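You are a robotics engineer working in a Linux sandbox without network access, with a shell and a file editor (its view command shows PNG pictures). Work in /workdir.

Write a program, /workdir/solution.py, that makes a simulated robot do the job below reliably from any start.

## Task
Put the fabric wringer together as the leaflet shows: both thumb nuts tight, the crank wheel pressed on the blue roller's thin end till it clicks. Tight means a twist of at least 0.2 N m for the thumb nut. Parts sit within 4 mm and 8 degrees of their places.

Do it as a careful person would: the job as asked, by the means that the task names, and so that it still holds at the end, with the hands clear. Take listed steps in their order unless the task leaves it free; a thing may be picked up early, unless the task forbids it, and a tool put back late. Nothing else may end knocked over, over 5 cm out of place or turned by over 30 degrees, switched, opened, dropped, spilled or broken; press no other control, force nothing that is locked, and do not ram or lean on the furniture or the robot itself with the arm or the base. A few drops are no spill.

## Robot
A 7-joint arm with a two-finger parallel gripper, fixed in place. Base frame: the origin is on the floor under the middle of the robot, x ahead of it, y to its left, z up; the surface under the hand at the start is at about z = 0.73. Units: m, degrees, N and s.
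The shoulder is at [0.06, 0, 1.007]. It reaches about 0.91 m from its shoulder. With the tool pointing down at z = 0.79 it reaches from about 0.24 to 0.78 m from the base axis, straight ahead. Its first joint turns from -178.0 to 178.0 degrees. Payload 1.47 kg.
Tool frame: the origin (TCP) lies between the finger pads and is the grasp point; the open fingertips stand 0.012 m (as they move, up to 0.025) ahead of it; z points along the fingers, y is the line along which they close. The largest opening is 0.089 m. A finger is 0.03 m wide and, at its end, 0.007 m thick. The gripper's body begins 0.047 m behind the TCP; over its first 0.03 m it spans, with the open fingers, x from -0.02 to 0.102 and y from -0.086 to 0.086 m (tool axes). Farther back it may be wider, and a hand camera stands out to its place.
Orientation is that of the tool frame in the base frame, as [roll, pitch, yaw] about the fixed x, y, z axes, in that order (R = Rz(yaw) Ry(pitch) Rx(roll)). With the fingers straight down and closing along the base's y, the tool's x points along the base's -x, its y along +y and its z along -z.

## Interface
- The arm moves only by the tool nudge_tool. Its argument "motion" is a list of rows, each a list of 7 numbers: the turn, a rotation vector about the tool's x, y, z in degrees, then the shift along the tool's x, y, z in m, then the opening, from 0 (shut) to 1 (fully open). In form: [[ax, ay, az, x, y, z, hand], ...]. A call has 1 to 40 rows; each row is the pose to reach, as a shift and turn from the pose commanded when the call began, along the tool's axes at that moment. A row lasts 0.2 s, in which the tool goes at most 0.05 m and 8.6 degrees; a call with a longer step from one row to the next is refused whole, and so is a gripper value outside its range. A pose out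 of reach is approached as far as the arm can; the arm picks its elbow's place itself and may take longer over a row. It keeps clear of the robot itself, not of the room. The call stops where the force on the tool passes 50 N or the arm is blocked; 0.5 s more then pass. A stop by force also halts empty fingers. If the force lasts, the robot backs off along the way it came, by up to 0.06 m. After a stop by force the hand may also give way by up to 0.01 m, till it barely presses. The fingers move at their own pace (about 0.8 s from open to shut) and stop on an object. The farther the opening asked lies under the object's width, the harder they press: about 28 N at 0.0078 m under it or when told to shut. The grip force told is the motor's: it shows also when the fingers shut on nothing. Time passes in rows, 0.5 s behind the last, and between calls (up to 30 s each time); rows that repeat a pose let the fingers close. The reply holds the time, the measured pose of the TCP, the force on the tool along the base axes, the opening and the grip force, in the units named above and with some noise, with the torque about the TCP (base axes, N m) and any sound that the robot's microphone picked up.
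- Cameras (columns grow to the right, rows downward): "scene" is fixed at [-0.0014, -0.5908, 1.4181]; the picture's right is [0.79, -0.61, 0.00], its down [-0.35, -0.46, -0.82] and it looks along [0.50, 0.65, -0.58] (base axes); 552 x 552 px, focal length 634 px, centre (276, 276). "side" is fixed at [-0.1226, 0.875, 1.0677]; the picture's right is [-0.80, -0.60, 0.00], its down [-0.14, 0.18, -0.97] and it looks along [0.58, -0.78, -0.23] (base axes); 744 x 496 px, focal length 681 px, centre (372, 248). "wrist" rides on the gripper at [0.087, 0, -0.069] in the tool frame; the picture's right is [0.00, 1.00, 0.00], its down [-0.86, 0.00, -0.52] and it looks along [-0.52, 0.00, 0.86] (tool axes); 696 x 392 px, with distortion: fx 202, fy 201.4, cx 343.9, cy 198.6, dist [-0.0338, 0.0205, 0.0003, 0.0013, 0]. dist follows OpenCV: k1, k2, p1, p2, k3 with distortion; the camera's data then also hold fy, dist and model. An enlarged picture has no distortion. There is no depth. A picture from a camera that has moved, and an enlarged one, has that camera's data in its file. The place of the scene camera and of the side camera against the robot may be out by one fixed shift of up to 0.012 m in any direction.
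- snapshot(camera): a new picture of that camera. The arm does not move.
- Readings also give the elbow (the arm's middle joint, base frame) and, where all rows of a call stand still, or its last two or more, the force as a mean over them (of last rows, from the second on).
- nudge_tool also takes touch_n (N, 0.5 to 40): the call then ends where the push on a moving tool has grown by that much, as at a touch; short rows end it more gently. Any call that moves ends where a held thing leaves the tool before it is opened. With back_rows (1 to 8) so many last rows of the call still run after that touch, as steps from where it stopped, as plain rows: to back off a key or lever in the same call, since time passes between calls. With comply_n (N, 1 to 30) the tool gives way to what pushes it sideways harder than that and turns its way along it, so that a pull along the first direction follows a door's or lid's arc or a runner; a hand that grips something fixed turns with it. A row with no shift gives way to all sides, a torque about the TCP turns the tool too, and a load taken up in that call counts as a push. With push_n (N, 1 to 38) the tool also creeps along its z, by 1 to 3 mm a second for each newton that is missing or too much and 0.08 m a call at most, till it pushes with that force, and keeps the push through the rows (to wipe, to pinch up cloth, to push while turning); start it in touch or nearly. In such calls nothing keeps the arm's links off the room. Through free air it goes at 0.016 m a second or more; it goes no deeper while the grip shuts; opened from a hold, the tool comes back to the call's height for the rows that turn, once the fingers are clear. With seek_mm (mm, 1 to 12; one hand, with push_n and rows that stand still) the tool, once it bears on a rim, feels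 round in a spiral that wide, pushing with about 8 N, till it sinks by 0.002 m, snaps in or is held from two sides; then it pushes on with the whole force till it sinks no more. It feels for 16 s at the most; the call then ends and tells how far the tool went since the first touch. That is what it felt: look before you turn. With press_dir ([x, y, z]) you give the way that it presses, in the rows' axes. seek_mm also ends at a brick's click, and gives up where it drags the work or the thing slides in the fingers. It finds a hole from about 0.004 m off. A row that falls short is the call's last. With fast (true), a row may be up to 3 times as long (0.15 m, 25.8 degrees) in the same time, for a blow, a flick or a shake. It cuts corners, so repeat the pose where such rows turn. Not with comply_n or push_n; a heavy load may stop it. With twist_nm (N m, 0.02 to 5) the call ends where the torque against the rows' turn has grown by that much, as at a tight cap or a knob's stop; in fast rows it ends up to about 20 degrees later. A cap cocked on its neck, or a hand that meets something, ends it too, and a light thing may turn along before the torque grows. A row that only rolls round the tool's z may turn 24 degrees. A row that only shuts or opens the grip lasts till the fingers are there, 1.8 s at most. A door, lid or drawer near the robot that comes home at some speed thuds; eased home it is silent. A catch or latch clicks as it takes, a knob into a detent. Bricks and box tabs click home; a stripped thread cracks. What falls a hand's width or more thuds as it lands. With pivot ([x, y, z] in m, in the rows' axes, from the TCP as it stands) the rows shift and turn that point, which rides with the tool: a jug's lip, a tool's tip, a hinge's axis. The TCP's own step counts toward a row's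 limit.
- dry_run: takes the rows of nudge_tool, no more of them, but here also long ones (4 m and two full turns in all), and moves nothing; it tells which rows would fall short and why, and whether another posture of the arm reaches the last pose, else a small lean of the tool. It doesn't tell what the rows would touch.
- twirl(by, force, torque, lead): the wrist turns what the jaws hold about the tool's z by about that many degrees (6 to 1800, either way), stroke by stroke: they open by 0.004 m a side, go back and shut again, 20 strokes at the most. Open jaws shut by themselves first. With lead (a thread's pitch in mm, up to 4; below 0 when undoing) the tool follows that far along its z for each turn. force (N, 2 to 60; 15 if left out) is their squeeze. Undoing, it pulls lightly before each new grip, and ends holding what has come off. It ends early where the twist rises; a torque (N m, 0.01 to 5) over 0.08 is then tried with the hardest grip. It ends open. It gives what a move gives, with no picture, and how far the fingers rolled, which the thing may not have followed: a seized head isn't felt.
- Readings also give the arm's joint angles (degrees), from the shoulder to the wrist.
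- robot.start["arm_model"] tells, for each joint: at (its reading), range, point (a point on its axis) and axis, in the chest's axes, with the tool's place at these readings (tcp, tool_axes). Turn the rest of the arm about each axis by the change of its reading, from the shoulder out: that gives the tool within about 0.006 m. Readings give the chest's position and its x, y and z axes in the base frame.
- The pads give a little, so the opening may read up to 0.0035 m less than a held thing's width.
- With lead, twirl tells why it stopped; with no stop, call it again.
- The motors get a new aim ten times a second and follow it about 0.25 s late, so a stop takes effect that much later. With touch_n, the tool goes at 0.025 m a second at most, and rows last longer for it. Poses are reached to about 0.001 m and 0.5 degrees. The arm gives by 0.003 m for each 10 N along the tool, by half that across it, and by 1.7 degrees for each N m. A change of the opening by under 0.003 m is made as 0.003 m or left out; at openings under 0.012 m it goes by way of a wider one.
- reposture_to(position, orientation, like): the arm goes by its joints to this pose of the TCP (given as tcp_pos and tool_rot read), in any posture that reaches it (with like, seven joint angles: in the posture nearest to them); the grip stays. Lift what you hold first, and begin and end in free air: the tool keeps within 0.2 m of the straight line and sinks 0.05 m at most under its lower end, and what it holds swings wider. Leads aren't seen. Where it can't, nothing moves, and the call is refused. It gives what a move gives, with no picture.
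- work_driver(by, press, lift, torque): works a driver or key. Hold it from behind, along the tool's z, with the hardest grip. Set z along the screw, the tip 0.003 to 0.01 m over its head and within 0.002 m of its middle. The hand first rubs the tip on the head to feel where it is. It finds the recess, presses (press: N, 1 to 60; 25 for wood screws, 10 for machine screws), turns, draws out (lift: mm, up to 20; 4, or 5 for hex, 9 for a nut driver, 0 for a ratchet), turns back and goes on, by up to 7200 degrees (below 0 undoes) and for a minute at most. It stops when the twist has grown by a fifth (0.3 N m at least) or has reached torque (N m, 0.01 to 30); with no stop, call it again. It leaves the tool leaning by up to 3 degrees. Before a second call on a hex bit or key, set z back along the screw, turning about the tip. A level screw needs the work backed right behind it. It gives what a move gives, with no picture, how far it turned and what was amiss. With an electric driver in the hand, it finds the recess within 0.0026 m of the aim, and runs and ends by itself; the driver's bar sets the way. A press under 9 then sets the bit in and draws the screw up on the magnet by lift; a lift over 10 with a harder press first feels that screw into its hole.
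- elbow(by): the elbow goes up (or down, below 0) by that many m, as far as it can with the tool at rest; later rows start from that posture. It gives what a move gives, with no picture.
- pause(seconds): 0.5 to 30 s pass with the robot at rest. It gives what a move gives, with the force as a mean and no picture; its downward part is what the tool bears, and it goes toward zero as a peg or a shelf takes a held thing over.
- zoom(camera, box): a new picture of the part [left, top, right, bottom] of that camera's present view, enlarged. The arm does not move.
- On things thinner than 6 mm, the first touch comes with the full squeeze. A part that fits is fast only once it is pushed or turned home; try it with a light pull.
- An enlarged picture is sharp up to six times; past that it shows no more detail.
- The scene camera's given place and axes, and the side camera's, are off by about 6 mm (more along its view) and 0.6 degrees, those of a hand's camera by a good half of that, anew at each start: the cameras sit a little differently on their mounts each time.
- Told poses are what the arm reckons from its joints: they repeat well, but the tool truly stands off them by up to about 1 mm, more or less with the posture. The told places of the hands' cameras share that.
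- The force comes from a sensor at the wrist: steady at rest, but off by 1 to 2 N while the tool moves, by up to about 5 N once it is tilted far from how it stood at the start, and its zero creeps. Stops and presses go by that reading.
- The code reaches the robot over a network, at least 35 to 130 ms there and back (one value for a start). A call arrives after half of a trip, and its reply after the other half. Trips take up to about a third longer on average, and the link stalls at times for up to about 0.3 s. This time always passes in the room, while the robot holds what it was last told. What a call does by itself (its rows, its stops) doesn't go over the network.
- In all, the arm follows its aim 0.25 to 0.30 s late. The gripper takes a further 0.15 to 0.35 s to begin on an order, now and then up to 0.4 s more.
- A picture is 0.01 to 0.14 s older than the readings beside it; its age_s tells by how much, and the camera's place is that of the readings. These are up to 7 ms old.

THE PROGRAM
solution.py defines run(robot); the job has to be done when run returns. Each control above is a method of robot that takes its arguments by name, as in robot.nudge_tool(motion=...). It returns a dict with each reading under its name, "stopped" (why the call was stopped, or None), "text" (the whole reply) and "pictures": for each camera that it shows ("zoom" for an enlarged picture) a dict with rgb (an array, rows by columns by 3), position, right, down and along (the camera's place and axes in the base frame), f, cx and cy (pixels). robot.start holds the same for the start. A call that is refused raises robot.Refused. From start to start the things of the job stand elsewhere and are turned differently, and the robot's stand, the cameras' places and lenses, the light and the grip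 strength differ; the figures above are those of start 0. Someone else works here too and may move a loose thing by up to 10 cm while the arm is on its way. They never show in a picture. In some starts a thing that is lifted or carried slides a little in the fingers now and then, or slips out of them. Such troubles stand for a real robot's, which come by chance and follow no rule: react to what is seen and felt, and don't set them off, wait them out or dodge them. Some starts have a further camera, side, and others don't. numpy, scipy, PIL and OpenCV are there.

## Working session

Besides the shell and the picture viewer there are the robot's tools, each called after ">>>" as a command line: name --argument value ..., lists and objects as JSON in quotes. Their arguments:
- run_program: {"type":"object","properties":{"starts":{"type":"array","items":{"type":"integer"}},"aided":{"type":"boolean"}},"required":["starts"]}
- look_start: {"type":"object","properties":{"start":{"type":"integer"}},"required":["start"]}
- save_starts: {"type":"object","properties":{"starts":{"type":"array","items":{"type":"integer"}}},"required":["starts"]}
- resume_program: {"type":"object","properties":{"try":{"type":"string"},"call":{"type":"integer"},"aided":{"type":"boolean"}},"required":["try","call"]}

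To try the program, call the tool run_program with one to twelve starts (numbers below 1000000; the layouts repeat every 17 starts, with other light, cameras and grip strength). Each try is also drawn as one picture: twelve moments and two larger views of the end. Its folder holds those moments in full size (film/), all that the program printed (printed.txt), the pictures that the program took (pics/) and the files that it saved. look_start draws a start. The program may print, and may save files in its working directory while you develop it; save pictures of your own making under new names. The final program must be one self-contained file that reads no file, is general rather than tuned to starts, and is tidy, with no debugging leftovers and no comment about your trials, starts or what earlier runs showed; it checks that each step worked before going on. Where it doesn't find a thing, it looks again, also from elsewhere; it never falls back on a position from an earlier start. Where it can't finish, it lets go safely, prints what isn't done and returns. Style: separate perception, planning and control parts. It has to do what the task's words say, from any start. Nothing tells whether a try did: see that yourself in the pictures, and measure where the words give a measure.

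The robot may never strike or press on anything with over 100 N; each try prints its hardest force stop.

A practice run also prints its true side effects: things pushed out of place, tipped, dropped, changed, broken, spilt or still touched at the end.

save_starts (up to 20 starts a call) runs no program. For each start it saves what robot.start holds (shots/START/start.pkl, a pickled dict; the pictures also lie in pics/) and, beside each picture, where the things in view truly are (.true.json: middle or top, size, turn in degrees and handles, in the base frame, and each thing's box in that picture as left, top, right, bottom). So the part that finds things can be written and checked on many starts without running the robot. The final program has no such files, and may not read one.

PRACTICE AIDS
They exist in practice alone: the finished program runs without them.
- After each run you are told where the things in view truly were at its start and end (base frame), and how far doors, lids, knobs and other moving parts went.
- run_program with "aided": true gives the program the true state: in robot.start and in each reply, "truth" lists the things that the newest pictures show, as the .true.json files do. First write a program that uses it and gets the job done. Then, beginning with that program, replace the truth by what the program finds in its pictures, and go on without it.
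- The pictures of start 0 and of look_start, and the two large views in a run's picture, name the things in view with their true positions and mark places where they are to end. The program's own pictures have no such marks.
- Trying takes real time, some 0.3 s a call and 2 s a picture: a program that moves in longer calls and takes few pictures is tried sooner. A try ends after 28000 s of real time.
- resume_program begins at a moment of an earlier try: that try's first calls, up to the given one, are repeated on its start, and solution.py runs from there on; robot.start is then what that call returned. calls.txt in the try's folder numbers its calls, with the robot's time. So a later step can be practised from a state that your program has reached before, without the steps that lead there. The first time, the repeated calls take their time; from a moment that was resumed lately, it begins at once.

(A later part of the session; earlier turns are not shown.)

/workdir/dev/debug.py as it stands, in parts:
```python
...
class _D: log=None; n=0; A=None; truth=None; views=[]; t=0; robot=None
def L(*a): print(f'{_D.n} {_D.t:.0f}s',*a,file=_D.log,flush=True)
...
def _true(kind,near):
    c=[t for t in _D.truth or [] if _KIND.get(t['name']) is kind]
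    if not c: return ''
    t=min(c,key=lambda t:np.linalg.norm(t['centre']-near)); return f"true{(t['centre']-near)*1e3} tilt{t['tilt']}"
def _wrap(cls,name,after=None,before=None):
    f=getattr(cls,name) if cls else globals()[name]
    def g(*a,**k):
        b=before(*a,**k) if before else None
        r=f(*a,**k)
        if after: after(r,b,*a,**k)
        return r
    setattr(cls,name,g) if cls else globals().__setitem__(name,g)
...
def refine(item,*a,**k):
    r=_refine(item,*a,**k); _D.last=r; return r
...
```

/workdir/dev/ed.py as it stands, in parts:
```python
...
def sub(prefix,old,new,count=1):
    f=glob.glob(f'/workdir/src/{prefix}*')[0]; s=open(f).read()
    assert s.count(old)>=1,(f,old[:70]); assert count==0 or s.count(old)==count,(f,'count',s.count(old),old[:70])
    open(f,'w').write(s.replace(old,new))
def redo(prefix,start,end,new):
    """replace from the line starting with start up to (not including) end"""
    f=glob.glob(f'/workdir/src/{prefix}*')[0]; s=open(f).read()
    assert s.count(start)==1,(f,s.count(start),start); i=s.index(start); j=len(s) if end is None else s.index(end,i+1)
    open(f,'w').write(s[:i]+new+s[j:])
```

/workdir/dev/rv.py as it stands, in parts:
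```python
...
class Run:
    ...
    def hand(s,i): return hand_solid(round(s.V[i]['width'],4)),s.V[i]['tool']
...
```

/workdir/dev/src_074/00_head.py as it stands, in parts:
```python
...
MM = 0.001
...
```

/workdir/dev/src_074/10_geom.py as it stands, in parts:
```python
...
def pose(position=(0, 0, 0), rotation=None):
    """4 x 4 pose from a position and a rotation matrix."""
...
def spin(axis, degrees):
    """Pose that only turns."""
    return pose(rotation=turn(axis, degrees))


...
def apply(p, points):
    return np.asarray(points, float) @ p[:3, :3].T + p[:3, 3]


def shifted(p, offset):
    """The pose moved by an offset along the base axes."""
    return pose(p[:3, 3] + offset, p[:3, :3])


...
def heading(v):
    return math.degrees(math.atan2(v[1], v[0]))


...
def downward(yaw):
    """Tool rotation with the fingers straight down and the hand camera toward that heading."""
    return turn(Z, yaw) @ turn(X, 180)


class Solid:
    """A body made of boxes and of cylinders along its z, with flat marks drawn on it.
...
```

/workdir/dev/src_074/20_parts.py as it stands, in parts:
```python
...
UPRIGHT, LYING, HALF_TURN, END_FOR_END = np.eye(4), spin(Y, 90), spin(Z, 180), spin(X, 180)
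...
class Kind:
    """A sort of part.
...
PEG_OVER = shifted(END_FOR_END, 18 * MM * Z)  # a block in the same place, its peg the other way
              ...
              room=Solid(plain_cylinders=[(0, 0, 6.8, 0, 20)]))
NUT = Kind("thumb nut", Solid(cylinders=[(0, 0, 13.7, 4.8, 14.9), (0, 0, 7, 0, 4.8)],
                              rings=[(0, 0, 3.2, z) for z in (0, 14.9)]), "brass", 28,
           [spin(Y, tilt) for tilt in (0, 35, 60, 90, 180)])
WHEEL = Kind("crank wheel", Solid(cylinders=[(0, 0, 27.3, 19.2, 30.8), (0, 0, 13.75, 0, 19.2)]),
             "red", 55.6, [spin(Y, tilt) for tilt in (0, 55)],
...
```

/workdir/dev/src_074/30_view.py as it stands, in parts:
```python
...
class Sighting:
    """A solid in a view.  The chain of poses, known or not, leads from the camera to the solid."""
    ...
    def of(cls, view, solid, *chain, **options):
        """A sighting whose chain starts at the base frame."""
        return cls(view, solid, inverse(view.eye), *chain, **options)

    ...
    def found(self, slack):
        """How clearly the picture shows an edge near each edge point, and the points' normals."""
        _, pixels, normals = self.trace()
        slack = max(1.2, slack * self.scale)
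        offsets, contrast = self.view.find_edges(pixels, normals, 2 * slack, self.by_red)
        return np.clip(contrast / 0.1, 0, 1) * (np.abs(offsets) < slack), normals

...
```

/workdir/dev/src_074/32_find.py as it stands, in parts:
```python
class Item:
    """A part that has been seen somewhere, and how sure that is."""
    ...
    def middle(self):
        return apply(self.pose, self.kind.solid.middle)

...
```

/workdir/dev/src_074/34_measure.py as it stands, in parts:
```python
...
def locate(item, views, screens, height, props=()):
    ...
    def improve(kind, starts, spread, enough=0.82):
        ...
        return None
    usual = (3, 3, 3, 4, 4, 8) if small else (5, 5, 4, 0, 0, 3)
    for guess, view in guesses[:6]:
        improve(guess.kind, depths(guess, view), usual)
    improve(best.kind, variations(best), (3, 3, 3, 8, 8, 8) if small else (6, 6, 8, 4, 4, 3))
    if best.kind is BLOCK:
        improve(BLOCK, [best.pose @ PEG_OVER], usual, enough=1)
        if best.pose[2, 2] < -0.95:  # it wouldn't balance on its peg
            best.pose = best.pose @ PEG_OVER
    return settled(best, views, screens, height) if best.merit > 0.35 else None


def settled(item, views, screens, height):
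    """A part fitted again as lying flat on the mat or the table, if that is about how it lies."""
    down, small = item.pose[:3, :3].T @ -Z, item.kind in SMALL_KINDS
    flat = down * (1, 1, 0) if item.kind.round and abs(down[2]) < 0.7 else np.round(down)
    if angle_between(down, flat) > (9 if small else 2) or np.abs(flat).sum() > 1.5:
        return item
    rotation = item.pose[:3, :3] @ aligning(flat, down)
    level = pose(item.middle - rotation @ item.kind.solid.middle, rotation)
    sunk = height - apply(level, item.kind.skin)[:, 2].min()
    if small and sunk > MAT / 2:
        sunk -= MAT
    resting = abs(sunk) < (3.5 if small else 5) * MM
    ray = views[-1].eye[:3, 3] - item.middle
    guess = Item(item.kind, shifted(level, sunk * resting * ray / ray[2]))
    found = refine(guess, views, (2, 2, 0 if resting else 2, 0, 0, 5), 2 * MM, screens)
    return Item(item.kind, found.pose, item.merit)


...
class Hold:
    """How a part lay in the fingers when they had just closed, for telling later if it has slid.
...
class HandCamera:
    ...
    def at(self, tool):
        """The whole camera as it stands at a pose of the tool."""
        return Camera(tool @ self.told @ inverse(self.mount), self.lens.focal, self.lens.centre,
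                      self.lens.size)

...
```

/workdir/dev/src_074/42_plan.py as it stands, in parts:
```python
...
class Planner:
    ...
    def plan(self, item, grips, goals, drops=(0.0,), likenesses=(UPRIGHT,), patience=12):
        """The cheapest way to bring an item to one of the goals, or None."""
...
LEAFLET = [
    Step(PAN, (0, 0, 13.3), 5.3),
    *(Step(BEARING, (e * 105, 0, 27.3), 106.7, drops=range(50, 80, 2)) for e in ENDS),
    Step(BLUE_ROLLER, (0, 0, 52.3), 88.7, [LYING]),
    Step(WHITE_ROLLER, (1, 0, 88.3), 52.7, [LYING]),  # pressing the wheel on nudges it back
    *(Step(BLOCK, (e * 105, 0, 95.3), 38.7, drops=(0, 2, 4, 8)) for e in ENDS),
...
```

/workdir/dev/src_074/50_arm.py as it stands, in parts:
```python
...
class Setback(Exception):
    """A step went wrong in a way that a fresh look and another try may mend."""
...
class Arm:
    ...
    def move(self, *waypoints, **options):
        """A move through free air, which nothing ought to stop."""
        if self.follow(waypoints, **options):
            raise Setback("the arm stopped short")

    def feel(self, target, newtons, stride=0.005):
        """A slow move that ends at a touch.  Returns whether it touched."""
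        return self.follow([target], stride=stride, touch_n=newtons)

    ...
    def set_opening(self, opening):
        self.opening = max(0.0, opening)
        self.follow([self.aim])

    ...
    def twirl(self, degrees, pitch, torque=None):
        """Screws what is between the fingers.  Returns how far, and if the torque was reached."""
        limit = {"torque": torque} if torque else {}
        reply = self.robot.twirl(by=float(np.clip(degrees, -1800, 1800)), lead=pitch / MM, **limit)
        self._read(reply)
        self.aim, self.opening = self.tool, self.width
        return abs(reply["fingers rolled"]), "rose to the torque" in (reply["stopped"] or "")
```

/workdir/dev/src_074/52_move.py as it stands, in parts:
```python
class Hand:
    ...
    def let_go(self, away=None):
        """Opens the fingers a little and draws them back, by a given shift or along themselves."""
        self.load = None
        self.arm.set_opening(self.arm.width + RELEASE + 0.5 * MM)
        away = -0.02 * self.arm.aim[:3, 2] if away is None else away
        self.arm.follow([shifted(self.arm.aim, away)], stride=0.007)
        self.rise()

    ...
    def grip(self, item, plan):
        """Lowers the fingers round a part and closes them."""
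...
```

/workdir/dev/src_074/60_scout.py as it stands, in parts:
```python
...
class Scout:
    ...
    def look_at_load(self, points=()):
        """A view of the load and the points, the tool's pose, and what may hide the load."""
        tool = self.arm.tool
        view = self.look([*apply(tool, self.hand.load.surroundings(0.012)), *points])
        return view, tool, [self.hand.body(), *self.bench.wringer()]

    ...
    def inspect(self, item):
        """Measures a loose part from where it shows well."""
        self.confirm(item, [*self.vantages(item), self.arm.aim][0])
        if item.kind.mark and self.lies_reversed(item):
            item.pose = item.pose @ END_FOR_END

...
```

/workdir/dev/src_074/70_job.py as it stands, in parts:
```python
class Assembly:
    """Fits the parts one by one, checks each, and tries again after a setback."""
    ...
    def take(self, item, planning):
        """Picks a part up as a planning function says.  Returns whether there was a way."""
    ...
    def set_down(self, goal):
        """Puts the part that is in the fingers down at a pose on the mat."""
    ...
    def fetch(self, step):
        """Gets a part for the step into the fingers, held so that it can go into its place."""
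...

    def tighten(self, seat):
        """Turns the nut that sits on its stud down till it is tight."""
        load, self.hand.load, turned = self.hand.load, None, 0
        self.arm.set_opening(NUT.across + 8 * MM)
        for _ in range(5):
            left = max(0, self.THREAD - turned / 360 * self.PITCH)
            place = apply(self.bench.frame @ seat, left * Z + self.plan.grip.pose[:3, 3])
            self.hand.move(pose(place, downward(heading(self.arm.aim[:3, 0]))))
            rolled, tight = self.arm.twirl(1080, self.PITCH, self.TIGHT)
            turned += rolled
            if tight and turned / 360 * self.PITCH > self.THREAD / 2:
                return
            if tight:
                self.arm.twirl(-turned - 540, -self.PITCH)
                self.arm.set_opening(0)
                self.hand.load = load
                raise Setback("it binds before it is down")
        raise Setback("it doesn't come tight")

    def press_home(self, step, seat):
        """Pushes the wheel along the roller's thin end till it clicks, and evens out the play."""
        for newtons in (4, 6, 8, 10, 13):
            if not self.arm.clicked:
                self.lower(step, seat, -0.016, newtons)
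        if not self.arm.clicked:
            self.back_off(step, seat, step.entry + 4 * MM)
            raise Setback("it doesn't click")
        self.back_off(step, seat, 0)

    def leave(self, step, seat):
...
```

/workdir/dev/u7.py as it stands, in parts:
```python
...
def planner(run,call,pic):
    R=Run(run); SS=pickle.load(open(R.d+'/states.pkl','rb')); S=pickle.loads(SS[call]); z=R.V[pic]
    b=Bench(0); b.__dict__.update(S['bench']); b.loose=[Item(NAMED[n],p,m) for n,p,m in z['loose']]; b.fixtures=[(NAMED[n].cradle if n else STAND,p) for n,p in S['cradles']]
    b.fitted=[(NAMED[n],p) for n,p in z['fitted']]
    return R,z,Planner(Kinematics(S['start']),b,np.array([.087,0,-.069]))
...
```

View /workdir/dev/m.png

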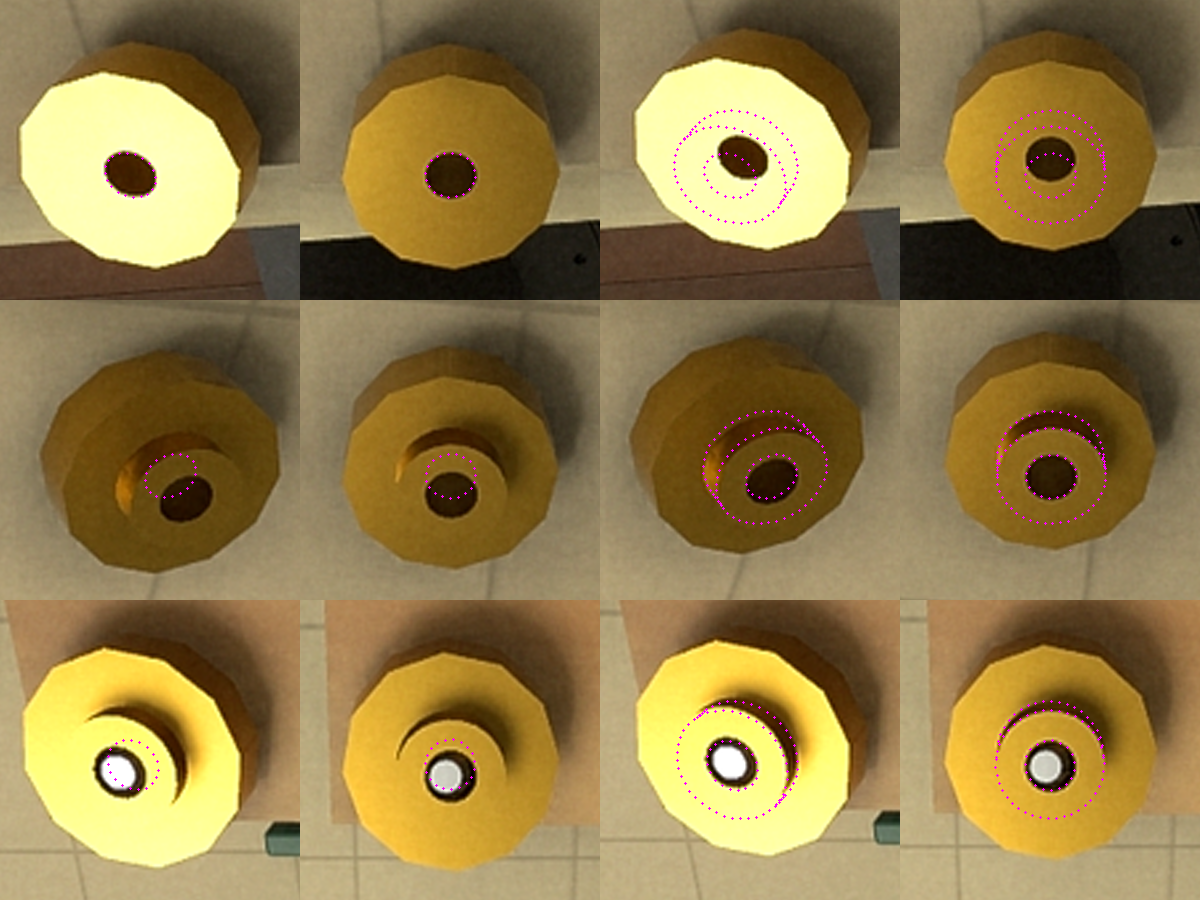

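```bash
cd /workdir/dev && sed -n '/^def aligning/,/^def /p' ../src/10_geom.py && cat > e_82.py <<'E'
from ed import *
sub('20_','''NUT = Kind("thumb nut", Solid(cylinders=[(0, 0, 13.7, 4.8, 14.9), (0, 0, 7, 0, 4.8)],
                              rings=[(0, 0, 3.2, z) for z in (0, 14.9)]), "brass", 28,
           [spin(Y, tilt) for tilt in (0, 35, 60, 90, 180)])
''','''NUT_HEAD, NUT_COLLAR = (0, 0, 13.7, 4.8, 14.9), (0, 0, 7, 0, 4.8)
NUT = Kind("thumb nut", Solid(cylinders=[NUT_HEAD, NUT_COLLAR],
                              rings=[(0, 0, 3.2, z) for z in (0, 14.9)]), "brass", 28,
           [spin(Y, tilt) for tilt in (0, 35, 60, 90, 180)])
COLLAR = Solid(cylinders=[NUT_COLLAR], plain_cylinders=[NUT_HEAD])
COLLAR_OVER = shifted(END_FOR_END, 19.7 * MM * Z)  # a nut's head in the same place, turned over
''')
sub('34_','''            best.pose = best.pose @ PEG_OVER
''','''            best.pose = best.pose @ PEG_OVER
    elif best.kind is NUT:
        improve(NUT, [best.pose @ COLLAR_OVER], usual, enough=1)
        if abs(best.pose[2, 2]) > 0.7:
            best.pose = way_up(best.pose, views, screens)
''')
sub('34_','''def settled(item''','''def way_up(nut, views, screens):
    """The pose of a nut that lies about level: collar up if the collar's rims show, else down."""
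    up, down = sorted((nut, nut @ COLLAR_OVER), key=lambda at: at[2, 2])
    up = refine(Item(NUT, up), views, (2, 2, 2, 4, 4, 0), 2 * MM, screens).pose
    rims = [Sighting.of(view, COLLAR, up, screens=hiding) for view, hiding in zip(views, screens)]
    shown = [(rim.found(0.6 * MM)[0] ** 2).mean() for rim in rims if len(rim.points) > 12]
    return up if sum(shown) > 0.25 * len(shown) else down


def settled(item''')
sub('50_','''        """Screws what is between the fingers.  Returns how far, and if the torque was reached."""
''','''        """Screws what is between the fingers.  Returns how far, and why it stopped, if it did."""
''')
sub('50_','''        return abs(reply["fingers rolled"]), "rose to the torque" in (reply["stopped"] or "")
''','''        return abs(reply["fingers rolled"]), reply["stopped"] or ""
''')
redo('70_','    def tighten(self, seat):','    def press_home','''    def tighten(self, seat):
        """Turns the nut that sits on its stud down till it is tight; else takes it off again."""
        load, self.hand.load, turned = self.hand.load, None, 0
        self.arm.set_opening(NUT.across + 8 * MM)
        for _ in range(5):
            left = max(0, self.THREAD - turned / 360 * self.PITCH)
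            place = apply(self.bench.frame @ seat, left * Z + self.plan.grip.pose[:3, 3])
            self.hand.move(pose(place, downward(heading(self.arm.aim[:3, 0]))))
            rolled, why = self.arm.twirl(360 * min(3, 1 + left / self.PITCH), self.PITCH, self.TIGHT)
            turned += rolled
            if "rose to the torque" in why:
                if turned / 360 * self.PITCH > self.THREAD / 2:
                    return
                break
        self.unscrew(load, turned)
        raise Setback("it doesn't come down tight")

    def unscrew(self, load, degrees):
        """Takes a nut off its stud and puts it back on the mat."""
        while degrees > -720 and self.arm.width > NUT.across + 2 * MM:
            degrees -= max(360, self.arm.twirl(-1080, -self.PITCH)[0])
        self.arm.set_opening(0)
        self.hand.load = load
        if self.arm.feel(shifted(self.arm.aim, 0.02 * Z), 6):
            self.hand.let_go()
        else:
            self.set_down(self.origin)

''')
E
python e_82.py && cat >> debug.py <<'E'
_wrap(None,'way_up',lambda r,b,n,vs,sc:L('  way_up',round(r[2,2],2),[round(float((Sighting.of(v,COLLAR,min(r,r@COLLAR_OVER,key=lambda a:a[2,2]),screens=h).found(.6*MM)[0]**2).mean()),2) for v,h in zip(vs,sc)]))
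E
cat > x_12.py <<'E'
# turn a nut upside down by deceiving the program, then let it deal with it
_way=way_up; _D.deceive=False
def way_up(n,v,s):
    r=_way(n,v,s)
    return r@COLLAR_OVER if _D.deceive else r
_loc=locate
def locate(item,*a,**k):
    r=_loc(item,*a,**k)
    if _D.deceive and r is not None and r.kind is NUT and abs(r.pose[2,2])<=.7: r.pose=r.pose@COLLAR_OVER
    return r
_rev=Hold.review
def _r(s,*a): return (s.load,False) if _D.deceive else _rev(s,*a)
Hold.review=_r
def _f(s,st):
    if LEAFLET.index(st)!=10: return
    if not hasattr(_D,'done'):
        _D.done=True; _D.deceive=True
        try:
            nuts=[i for i in s.bench.loose if i.kind is NUT]; item=max(nuts,key=lambda i:i.middle@s.bench.outward)
            s.scout.inspect(item); L('FLIPPING'); s.attempt=5
            for _ in range(3):
                if item.pose[2,2]>.95: break
                if s.take(item,s.planner.plan_shifting): s.set_down(s.plan.goal)
                else: L('NO WAY'); break
                item=s.bench.loose[-1]
        finally: _D.deceive=False; s.attempt=1
        item.pose=item.pose if item.pose[2,2]>.95 else item.pose
        _D.other=[i for i in s.bench.loose if i.kind is NUT and i is not item]
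        for o in _D.other: o.kind=_DUMMY
        item.seen_closely=False
    L('RIGHTING'); s.fetch(st); L('HELD'); s.scout.look_at_load(); L(_true(NUT,s.arm.tool[:3,3])); s.set_down(s.origin)
_DUMMY=copy.copy(NUT)
Assembly.fit=_f
Assembly.TRIES=4
E
cd .. && bash dev/build.sh dev/x_12.py
```

```text
def aligning(a, b):
    """The least rotation that takes direction a to direction b."""
    axis = np.cross(a, b)
    if np.linalg.norm(axis) < 1e-9:
        axis = np.cross(a, X if abs(unit(a)[0]) < 0.9 else Y)
    return turn(axis, angle_between(a, b))


def between(waypoints, stride, swing):
```

>>> run_program --starts '[171,172,170,169]' --aided true

```text
start 171: the program ran to its end; ended at 179 s after 109 calls; force stops 0; side effects: none; picture: runs/076_start171/film.png
truly, at the start (base frame, m): wringer frame middle [0.437, 0.465, 0.819], turned -45.0 degrees; drip pan middle [0.628, 0.189, 0.747], turned -45.0 degrees; blue drive roller middle [0.221, 0.667, 0.764], turned -135.0 degrees; white roller middle [0.265, 0.725, 0.764], turned -135.0 degrees; top bar middle [0.144, 0.603, 0.745], turned -45.0 degrees; brass bearing middle [0.351, 0.33, 0.748], turned -163.0 degrees; pressure block middle [0.261, 0.483, 0.752], turned -38.0 degrees; red spring middle [0.342, 0.419, 0.749], turned 141.0 degrees; guide rod middle [0.667, 0.271, 0.757], turned 45.0 degrees; brass bearing middle [0.264, 0.346, 0.748], turned 5.0 degrees; pressure block middle [0.45, 0.301, 0.752], turned -148.0 degrees; red spring middle [0.391, 0.375, 0.749], turned 88.0 degrees; guide rod middle [0.701, 0.305, 0.757], turned 45.0 degrees; thumb nut middle [0.343, 0.252, 0.746], turned -48.0 degrees; thumb nut middle [0.421, 0.247, 0.746], turned 165.0 degrees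; crank wheel middle [0.585, 0.091, 0.767], turned -45.0 degrees
truly, at the end (base frame, m): wringer frame middle [0.437, 0.465, 0.819], turned -45.0 degrees; drip pan middle [0.628, 0.19, 0.747], turned -45.0 degrees; blue drive roller middle [0.221, 0.667, 0.764], turned -135.0 degrees; white roller middle [0.265, 0.725, 0.764], turned -135.0 degrees; top bar middle [0.144, 0.603, 0.745], turned -45.0 degrees; brass bearing middle [0.351, 0.33, 0.748], turned -163.0 degrees; pressure block middle [0.261, 0.483, 0.752], turned -38.0 degrees; red spring middle [0.342, 0.419, 0.749], turned 141.0 degrees; guide rod middle [0.667, 0.271, 0.757], turned 45.0 degrees; brass bearing middle [0.264, 0.346, 0.748], turned 5.0 degrees; pressure block middle [0.448, 0.23, 0.752], turned -147.0 degrees; red spring middle [0.391, 0.375, 0.749], turned 88.0 degrees; guide rod middle [0.701, 0.305, 0.757], turned 45.0 degrees; thumb nut middle [0.344, 0.252, 0.746], turned -41.0 degrees; thumb nut middle [0.406, 0.241, 0.752], turned -121.0 degrees; crank wheel middle [0.585, 0.091, 0.767], turned -45.0 degrees
thumb nut: the part doesn't keep still
Not fitted: drip pan, bearing, bearing, blue roller, white roller, pressure block, pressure block, spring, spring, top bar, thumb nut, thumb nut, guide rod, guide rod, crank wheel
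real 167 cpu 23

start 172: the program ran to its end; ended at 390 s after 242 calls; force stops 0; side effects: wr nut2 on the floor; picture: runs/076_start172/film.png
truly, at the start (base frame, m): wringer frame middle [0.61, 0.076, 0.819], turned -179.0 degrees; drip pan middle [0.587, -0.34, 0.747], turned -91.0 degrees; blue drive roller middle [0.645, 0.284, 0.764], turned 179.0 degrees; white roller middle [0.717, 0.293, 0.764], turned 179.0 degrees; top bar middle [0.545, 0.296, 0.745], turned -91.0 degrees; brass bearing middle [0.45, 0.059, 0.748], turned 42.0 degrees; pressure block middle [0.451, 0.14, 0.752], turned -154.0 degrees; red spring middle [0.576, -0.177, 0.749], turned 109.0 degrees; guide rod middle [0.673, -0.311, 0.757], turned -1.0 degrees; brass bearing middle [0.56, -0.038, 0.748], turned -5.0 degrees; pressure block middle [0.642, -0.103, 0.752], turned 96.0 degrees; red spring middle [0.405, -0.127, 0.74], turned 167.0 degrees; guide rod middle [0.721, -0.312, 0.757], turned -1.0 degrees; thumb nut middle [0.54, -0.09, 0.746], turned 111.0 degrees; thumb nut middle [0.429, 0.002, 0.746], turned -61.0 degrees; crank wheel middle [0.487, -0.379, 0.767], turned -91.0 degrees
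truly, at the end (base frame, m): wringer frame middle [0.61, 0.076, 0.819], turned -179.0 degrees; drip pan middle [0.587, -0.34, 0.747], turned -91.0 degrees; blue drive roller middle [0.645, 0.284, 0.764], turned 179.0 degrees; white roller middle [0.717, 0.293, 0.764], turned 179.0 degrees; top bar middle [0.545, 0.296, 0.745], turned -91.0 degrees; brass bearing middle [0.45, 0.059, 0.748], turned 42.0 degrees; pressure block middle [0.451, 0.14, 0.752], turned -154.0 degrees; red spring middle [0.576, -0.177, 0.749], turned 109.0 degrees; guide rod middle [0.673, -0.311, 0.757], turned -1.0 degrees; brass bearing middle [0.56, -0.038, 0.748], turned -5.0 degrees; pressure block middle [0.642, -0.103, 0.752], turned 96.0 degrees; red spring middle [0.405, -0.127, 0.74], turned 167.0 degrees; guide rod middle [0.721, -0.312, 0.757], turned -1.0 degrees; thumb nut middle [0.469, -0.209, 0.746], turned 172.0 degrees; thumb nut middle [0.102, 0.251, 0.007], turned -113.0 degrees; crank wheel middle [0.487, -0.379, 0.767], turned -91.0 degrees
thumb nut: the part left the fingers
thumb nut: the part left the fingers
Not fitted: drip pan, bearing, bearing, blue roller, white roller, pressure block, pressure block, spring, spring, top bar, thumb nut, thumb nut, guide rod, guide rod, crank wheel
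real 396 cpu 49

start 170: the program ran to its end; ended at 109 s after 65 calls; force stops 0; side effects: none; picture: runs/076_start170/film.png
truly, at the start (base frame, m): wringer frame middle [0.499, 0.102, 0.819], turned -90.0 degrees; drip pan middle [0.438, -0.228, 0.747], turned -90.0 degrees; blue drive roller middle [0.489, 0.397, 0.764], turned 180.0 degrees; white roller middle [0.561, 0.407, 0.764], turned 180.0 degrees; top bar middle [0.389, 0.407, 0.745], turned -90.0 degrees; brass bearing middle [0.404, 0.214, 0.748], turned -45.0 degrees; pressure block middle [0.28, 0.197, 0.752], turned 60.0 degrees; red spring middle [0.292, 0.11, 0.749], turned -168.0 degrees; guide rod middle [0.523, -0.198, 0.757], turned 0.0 degrees; brass bearing middle [0.297, 0.074, 0.748], turned -68.0 degrees; pressure block middle [0.393, 0.116, 0.752], turned -91.0 degrees; red spring middle [0.482, -0.05, 0.749], turned -165.0 degrees; guide rod middle [0.571, -0.198, 0.757], turned 0.0 degrees; thumb nut middle [0.408, -0.019, 0.746], turned -84.0 degrees; thumb nut middle [0.343, -0.172, 0.746], turned -90.0 degrees; crank wheel middle [0.295, -0.039, 0.767], turned -177.0 degrees
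truly, at the end (base frame, m): wringer frame middle [0.499, 0.102, 0.819], turned -90.0 degrees; drip pan middle [0.438, -0.228, 0.747], turned -90.0 degrees; blue drive roller middle [0.489, 0.397, 0.764], turned 180.0 degrees; white roller middle [0.561, 0.407, 0.764], turned 180.0 degrees; top bar middle [0.389, 0.407, 0.745], turned -90.0 degrees; brass bearing middle [0.404, 0.214, 0.748], turned -45.0 degrees; pressure block middle [0.28, 0.197, 0.752], turned 60.0 degrees; red spring middle [0.292, 0.11, 0.749], turned -168.0 degrees; guide rod middle [0.523, -0.198, 0.757], turned 0.0 degrees; brass bearing middle [0.297, 0.074, 0.748], turned -68.0 degrees; pressure block middle [0.393, 0.116, 0.752], turned -91.0 degrees; red spring middle [0.482, -0.05, 0.749], turned -165.0 degrees; guide rod middle [0.571, -0.198, 0.757], turned 0.0 degrees; thumb nut middle [0.408, -0.019, 0.746], turned -75.0 degrees; thumb nut middle [0.343, -0.172, 0.746], turned -90.0 degrees; crank wheel middle [0.295, -0.039, 0.767], turned -177.0 degrees
Not fitted: drip pan, bearing, bearing, blue roller, white roller, pressure block, pressure block, spring, spring, top bar, thumb nut, thumb nut, guide rod, guide rod, crank wheel
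real 107 cpu 17

start 169: the program ran to its end; ended at 282 s after 176 calls; force stops 0; side effects: none; picture: runs/076_start169/film.png
truly, at the start (base frame, m): wringer frame middle [0.464, 0.313, 0.819], turned -46.0 degrees; drip pan middle [0.652, 0.035, 0.747], turned -46.0 degrees; blue drive roller middle [0.251, 0.517, 0.764], turned -136.0 degrees; white roller middle [0.295, 0.575, 0.764], turned -136.0 degrees; top bar middle [0.172, 0.455, 0.745], turned -46.0 degrees; brass bearing middle [0.219, 0.264, 0.748], turned 54.0 degrees; pressure block middle [0.421, 0.066, 0.752], turned -129.0 degrees; red spring middle [0.318, 0.312, 0.749], turned -164.0 degrees; guide rod middle [0.692, 0.116, 0.757], turned 44.0 degrees; brass bearing middle [0.379, 0.108, 0.748], turned 56.0 degrees; pressure block middle [0.26, 0.304, 0.752], turned 61.0 degrees; red spring middle [0.462, 0.168, 0.749], turned 22.0 degrees; guide rod middle [0.726, 0.15, 0.757], turned 44.0 degrees; thumb nut middle [0.558, 0.188, 0.746], turned -149.0 degrees; thumb nut middle [0.321, 0.127, 0.742], turned 90.0 degrees; crank wheel middle [0.608, -0.063, 0.767], turned -46.0 degrees
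truly, at the end (base frame, m): wringer frame middle [0.464, 0.313, 0.819], turned -46.0 degrees; drip pan middle [0.652, 0.035, 0.747], turned -46.0 degrees; blue drive roller middle [0.251, 0.517, 0.764], turned -136.0 degrees; white roller middle [0.295, 0.575, 0.764], turned -136.0 degrees; top bar middle [0.172, 0.455, 0.745], turned -46.0 degrees; brass bearing middle [0.219, 0.264, 0.748], turned 54.0 degrees; pressure block middle [0.421, 0.066, 0.752], turned -129.0 degrees; red spring middle [0.318, 0.312, 0.749], turned -164.0 degrees; guide rod middle [0.692, 0.116, 0.757], turned 44.0 degrees; brass bearing middle [0.38, 0.108, 0.748], turned 56.0 degrees; pressure block middle [0.26, 0.304, 0.752], turned 61.0 degrees; red spring middle [0.462, 0.168, 0.749], turned 22.0 degrees; guide rod middle [0.726, 0.15, 0.757], turned 44.0 degrees; thumb nut middle [0.514, 0.035, 0.746], turned -158.0 degrees; thumb nut middle [0.321, 0.127, 0.742], turned 90.0 degrees; crank wheel middle [0.608, -0.063, 0.767], turned -46.0 degrees
Not fitted: drip pan, bearing, bearing, blue roller, white roller, pressure block, pressure block, spring, spring, top bar, thumb nut, thumb nut, guide rod, guide rod, crank wheel
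real 283 cpu 31
```

```bash
cd /workdir && cp dev/solution_074.py solution.py; for d in runs/076_start*; do echo $d; grep "FLIP\|RIGHT\|HELD\|NO WAY\|way_up\|confirm\|SETBACK\| pick\|  !\|s true" $d/log.txt | cut -c1-150 | sed 's/thumb nut //; s/\[[^]]*\]\[[^]]*\] up/up/'; done
```

```text
runs/076_start169
34 62s   way_up 1.0 [0.02, 0.04]
34 62s  confirm pic9 up -1.0 z 20.0 true[-0.5  0.1 -6. ] tilt0
34 62s FLIPPING
40 73s   way_up 1.0 [0.02, 0.06]
40 73s  confirm pic11 up -1.0 z 19.1 true[-0.1  0.4 -5. ] tilt0
40 73s  pick cost 5.9 tilt 58 32 drop 0 open 44 [ -24.   47.   24.   89.   34.   78. -132.]
64 113s  confirm pic15 up -0.0 z 13.6 true[ 0.6 -1.6 -1. ] tilt90
71 124s  confirm pic17 up 0.0 z 13.6 true[-3.2  4.3 -1. ] tilt90
78 138s  confirm pic19 up 0.0 z 13.6 true[-1.8  2.3 -1. ] tilt90
78 138s  pick cost 2.4 tilt 32 58 drop 0 open 44 [ 23.   1.  42. 140. -30.  62. -35.]
94 162s RIGHTING
100 170s   way_up -1.0 [0.65, 0.71]
100 170s  confirm pic23 up -1.0 z 14.9 true[-0.8  0.9 -0.9] tilt180
106 182s   way_up -1.0 [0.66, 0.73]
106 182s  confirm pic25 up -1.0 z 14.9 true[-0.2  1.5 -0.9] tilt180
106 182s  pick cost 6.0 tilt 58 32 drop 0 open 44 [ -38.   31.   14.  114.   46.   74. -144.]
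128 213s  confirm pic29 up -0.0 z 13.6 true[-0.3 -0.5 -1. ] tilt90
135 228s  confirm pic31 up 0.0 z 13.6 true[ 0.2 -1.5 -1. ] tilt90
135 228s  pick cost 2.4 tilt 32 58 drop 0 open 44 [ 35.   1.  30. 140. -30.  62. -36.]
157 261s   way_up 1.0 [0.08, 0.02]
157 261s  confirm pic35 up 1.0 z 0.0 true[-0.5  0.5 -0.9] tilt0
157 261s  pick cost 0.1 tilt 0 0 drop 0 open 44 [  7.   8.  -3. 130.   2.  43.   3.]
164 269s HELD
165 269s true[  0.2   0.3 -20.7] tilt0
runs/076_start170
34 63s   way_up 1.0 [0.04, 0.02]
34 63s  confirm pic9 up -1.0 z 19.7 true[-0.  -0.1 -5.6] tilt0
34 63s FLIPPING
34 63s NO WAY
34 63s RIGHTING
40 72s   way_up 1.0 [0.02, 0.02]
40 72s  confirm pic11 up 1.0 z 0.0 true[-0.5 -0.4 -0.9] tilt0
46 84s   way_up 1.0 [0.1, 0.03]
46 84s  confirm pic13 up 1.0 z 0.0 true[-0.7 -0.2 -0.9] tilt0
46 84s  pick cost 0.9 tilt 0 0 drop 0 open 44 [-26. -12.  23. 152.   7.  40. 136.]
53 94s HELD
54 94s true[ -0.3  -0.4 -19.6] tilt0
runs/076_start171
34 63s   way_up 1.0 [0.12, 0.11]
34 63s  confirm pic9 up -1.0 z 19.9 true[ 0.6  0.6 -5.9] tilt0
34 63s FLIPPING
40 74s   way_up 1.0 [0.05, 0.09]
40 74s  confirm pic11 up -1.0 z 19.7 true[ 0.7  0.3 -5.7] tilt0
40 74s  pick cost 6.2 tilt 58 32 drop 0 open 44 [  -4.   11.    6.  143.   75.   60. -150.]
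63 112s  confirm pic15 up -0.0 z 13.6 true[-0.5  0.3 -1. ] tilt90
70 124s  confirm pic17 up 0.0 z 13.6 true[ 4.2 -3.2 -1. ] tilt90
77 136s  confirm pic19 up -0.0 z 13.6 true[-0.7  0.5 -1. ] tilt90
84 148s  confirm pic21 up 0.0 z 13.6 true[ 3.9 -2.7 -1. ] tilt90
84 148s SETBACK the part doesn't keep still ['_f', 'take']
84 148s RIGHTING
90 156s   way_up 1.0 [0.04, 0.07]
90 156s  confirm pic23 up 1.0 z 0.0 true[ 0.5 -0.1 -0.9] tilt0
90 156s  pick cost 0.1 tilt 0 0 drop 0 open 44 [ 23.  -6.  19. 146.   2.  40.   0.]
97 165s HELD
98 165s true[  0.5   0.4 -21. ] tilt0
runs/076_start172
43 81s   way_up 1.0 [0.13, 0.07]
43 81s  confirm pic12 up -1.0 z 20.2 true[-0.9 -0.4 -6.4] tilt0
43 81s FLIPPING
49 91s   way_up 1.0 [0.12, 0.22]
49 91s  confirm pic14 up -1.0 z 18.5 true[-1.  -0.8 -4.8] tilt0
49 91s  pick cost 6.3 tilt 58 32 drop 0 open 44 [-68.  21.  62. 165.  21. -43. -28.]
72 132s  confirm pic18 up 0.0 z 13.6 true[-0.5  1.3 -1.3] tilt90
79 146s  confirm pic20 up 0.0 z 13.6 true[ 2.9 -5.6 -1.3] tilt90
86 158s  confirm pic22 up -0.0 z 13.7 true[ 1.9 -4.1 -1.4] tilt90
86 158s  pick cost 2.3 tilt 32 58 drop 0 open 44 [-63.  32.  44. 107.  -1.  74.  42.]
102 184s RIGHTING
108 193s   way_up -1.0 [0.62, 0.63]
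108 193s  confirm pic26 up -1.0 z 14.9 true[-1.1 -1.  -1.2] tilt180
122 215s   way_up -1.0 [0.57, 0.66]
122 215s  confirm pic28 up -1.0 z 14.9 true[-1.2 -0.8 -1.2] tilt180
128 226s   way_up -1.0 [0.63, 0.65]
128 226s  confirm pic30 up -1.0 z 14.9 true[-1.6  0.  -1.2] tilt180
128 226s  pick cost 6.8 tilt 58 32 drop 0 open 44 [ -54.   81.   54.   33.  -22.  124. -140.]
137 240s   ! nudge_tool stopped in row 19: the held thing left the tool; the commanded pose is now the measured one
137 240s SETBACK the part left the fingers ['_f', 'fetch', 'set_down', 'travel', 'move', 'move', 'follow', '_halt']
137 240s RIGHTING
149 258s   way_up 1.0 [0.03, 0.07]
149 258s  confirm pic35 up 1.0 z 0.0 true[ 0.4 -0.4 -1.2] tilt0
149 258s  pick cost 0.0 tilt 0 0 drop 0 open 44 [-62. -15.  63. 147.  20.  42. -15.]
156 268s HELD
157 268s true[ -0.4  -0.7 -21.3] tilt0
159 269s   ! nudge_tool stopped in row 4: the held thing left the tool; the commanded pose is now the measured one
159 269s SETBACK the part left the fingers ['_f', 'set_down', 'travel', 'move', 'move', 'follow', '_halt']
159 269s RIGHTING
161 272s   ! nudge_tool None heard: thud, thud
165 275s   way_up -1.0 [0.71, 0.59]
165 275s  confirm pic39 up -1.0 z 14.9 true[-0.8 -0.9 -1.2] tilt180
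171 287s   way_up -1.0 [0.69, 0.63]
171 287s  confirm pic41 up -1.0 z 14.9 true[-1.   0.  -1.2] tilt180
171 287s  pick cost 6.1 tilt 58 32 drop 0 open 44 [ -75.   79.   64.   60.  -13.   99. -115.]
194 321s  confirm pic45 up -0.0 z 13.6 true[-0.6 -0.2 -1.3] tilt90
201 334s  confirm pic47 up -0.0 z 13.6 true[-1.6 -0.5 -1.3] tilt90
201 334s  pick cost 2.3 tilt 32 58 drop 0 open 44 [-42.  41.  44.  93. -41.  92. -14.]
223 366s   way_up 1.0 [0.06, 0.04]
223 366s  confirm pic51 up 1.0 z 0.0 true[-0.3 -1.2 -1.2] tilt0
223 366s  pick cost 0.0 tilt 0 0 drop 0 open 44 [-81.  15.  55. 128. -18.  45.  17.]
230 375s HELD
231 375s true[  0.5  -1.5 -20.5] tilt0
```

```bash
cd /workdir; ls; md5sum solution.py dev/solution_074.py; wc -l src/*; diff -r src dev/src_074 | head -300
```

```text
dev
pics
runs
shots
solution.py
src
start0
97dd264a18c08454ff4a17da8e856c7c  solution.py
97dd264a18c08454ff4a17da8e856c7c  dev/solution_074.py
    20 src/00_head.py
   229 src/10_geom.py
   163 src/20_parts.py
   253 src/30_view.py
   203 src/32_find.py
   243 src/34_measure.py
    85 src/40_kin.py
   624 src/42_plan.py
   161 src/50_arm.py
   156 src/52_move.py
   305 src/60_scout.py
   445 src/70_job.py
  2887 total
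diff -r src/20_parts.py dev/src_074/20_parts.py
152,153c152
< NUT_HEAD, NUT_COLLAR = (0, 0, 13.7, 4.8, 14.9), (0, 0, 7, 0, 4.8)
< NUT = Kind("thumb nut", Solid(cylinders=[NUT_HEAD, NUT_COLLAR],
---
> NUT = Kind("thumb nut", Solid(cylinders=[(0, 0, 13.7, 4.8, 14.9), (0, 0, 7, 0, 4.8)],
156,157d154
< COLLAR = Solid(cylinders=[NUT_COLLAR], plain_cylinders=[NUT_HEAD])
< COLLAR_OVER = shifted(END_FOR_END, 19.7 * MM * Z)  # a nut's head in the same place, turned over
diff -r src/34_measure.py dev/src_074/34_measure.py
51,54d50
<     elif best.kind is NUT:
<         improve(NUT, [best.pose @ COLLAR_OVER], usual, enough=1)
<         if abs(best.pose[2, 2]) > 0.7:
<             best.pose = way_up(best.pose, views, screens)
56,64d51
< 
< 
< def way_up(nut, views, screens):
<     """The pose of a nut that lies about level: collar up if the collar's rims show, else down."""
<     up, down = sorted((nut, nut @ COLLAR_OVER), key=lambda at: at[2, 2])
<     up = refine(Item(NUT, up), views, (2, 2, 2, 4, 4, 0), 2 * MM, screens).pose
<     rims = [Sighting.of(view, COLLAR, up, screens=hiding) for view, hiding in zip(views, screens)]
<     shown = [(rim.found(0.6 * MM)[0] ** 2).mean() for rim in rims if len(rim.points) > 12]
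<     return up if sum(shown) > 0.25 * len(shown) else down
diff -r src/50_arm.py dev/src_074/50_arm.py
156c156
<         """Screws what is between the fingers.  Returns how far, and why it stopped, if it did."""
---
>         """Screws what is between the fingers.  Returns how far, and if the torque was reached."""
161c161
<         return abs(reply["fingers rolled"]), reply["stopped"] or ""
---
>         return abs(reply["fingers rolled"]), "rose to the torque" in (reply["stopped"] or "")
diff -r src/70_job.py dev/src_074/70_job.py
298c298
<         """Turns the nut that sits on its stud down till it is tight; else takes it off again."""
---
>         """Turns the nut that sits on its stud down till it is tight."""
305c305
<             rolled, why = self.arm.twirl(360 * min(3, 1 + left / self.PITCH), self.PITCH, self.TIGHT)
---
>             rolled, tight = self.arm.twirl(1080, self.PITCH, self.TIGHT)
307,323c307,314
<             if "rose to the torque" in why:
<                 if turned / 360 * self.PITCH > self.THREAD / 2:
<                     return
<                 break
<         self.unscrew(load, turned)
<         raise Setback("it doesn't come down tight")
< 
<     def unscrew(self, load, degrees):
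<         """Takes a nut off its stud and puts it back on the mat."""
<         while degrees > -720 and self.arm.width > NUT.across + 2 * MM:
<             degrees -= max(360, self.arm.twirl(-1080, -self.PITCH)[0])
<         self.arm.set_opening(0)
<         self.hand.load = load
<         if self.arm.feel(shifted(self.arm.aim, 0.02 * Z), 6):
<             self.hand.let_go()
<         else:
<             self.set_down(self.origin)
---
>             if tight and turned / 360 * self.PITCH > self.THREAD / 2:
>                 return
>             if tight:
>                 self.arm.twirl(-turned - 540, -self.PITCH)
>                 self.arm.set_opening(0)
>                 self.hand.load = load
>                 raise Setback("it binds before it is down")
>         raise Setback("it doesn't come tight")
```

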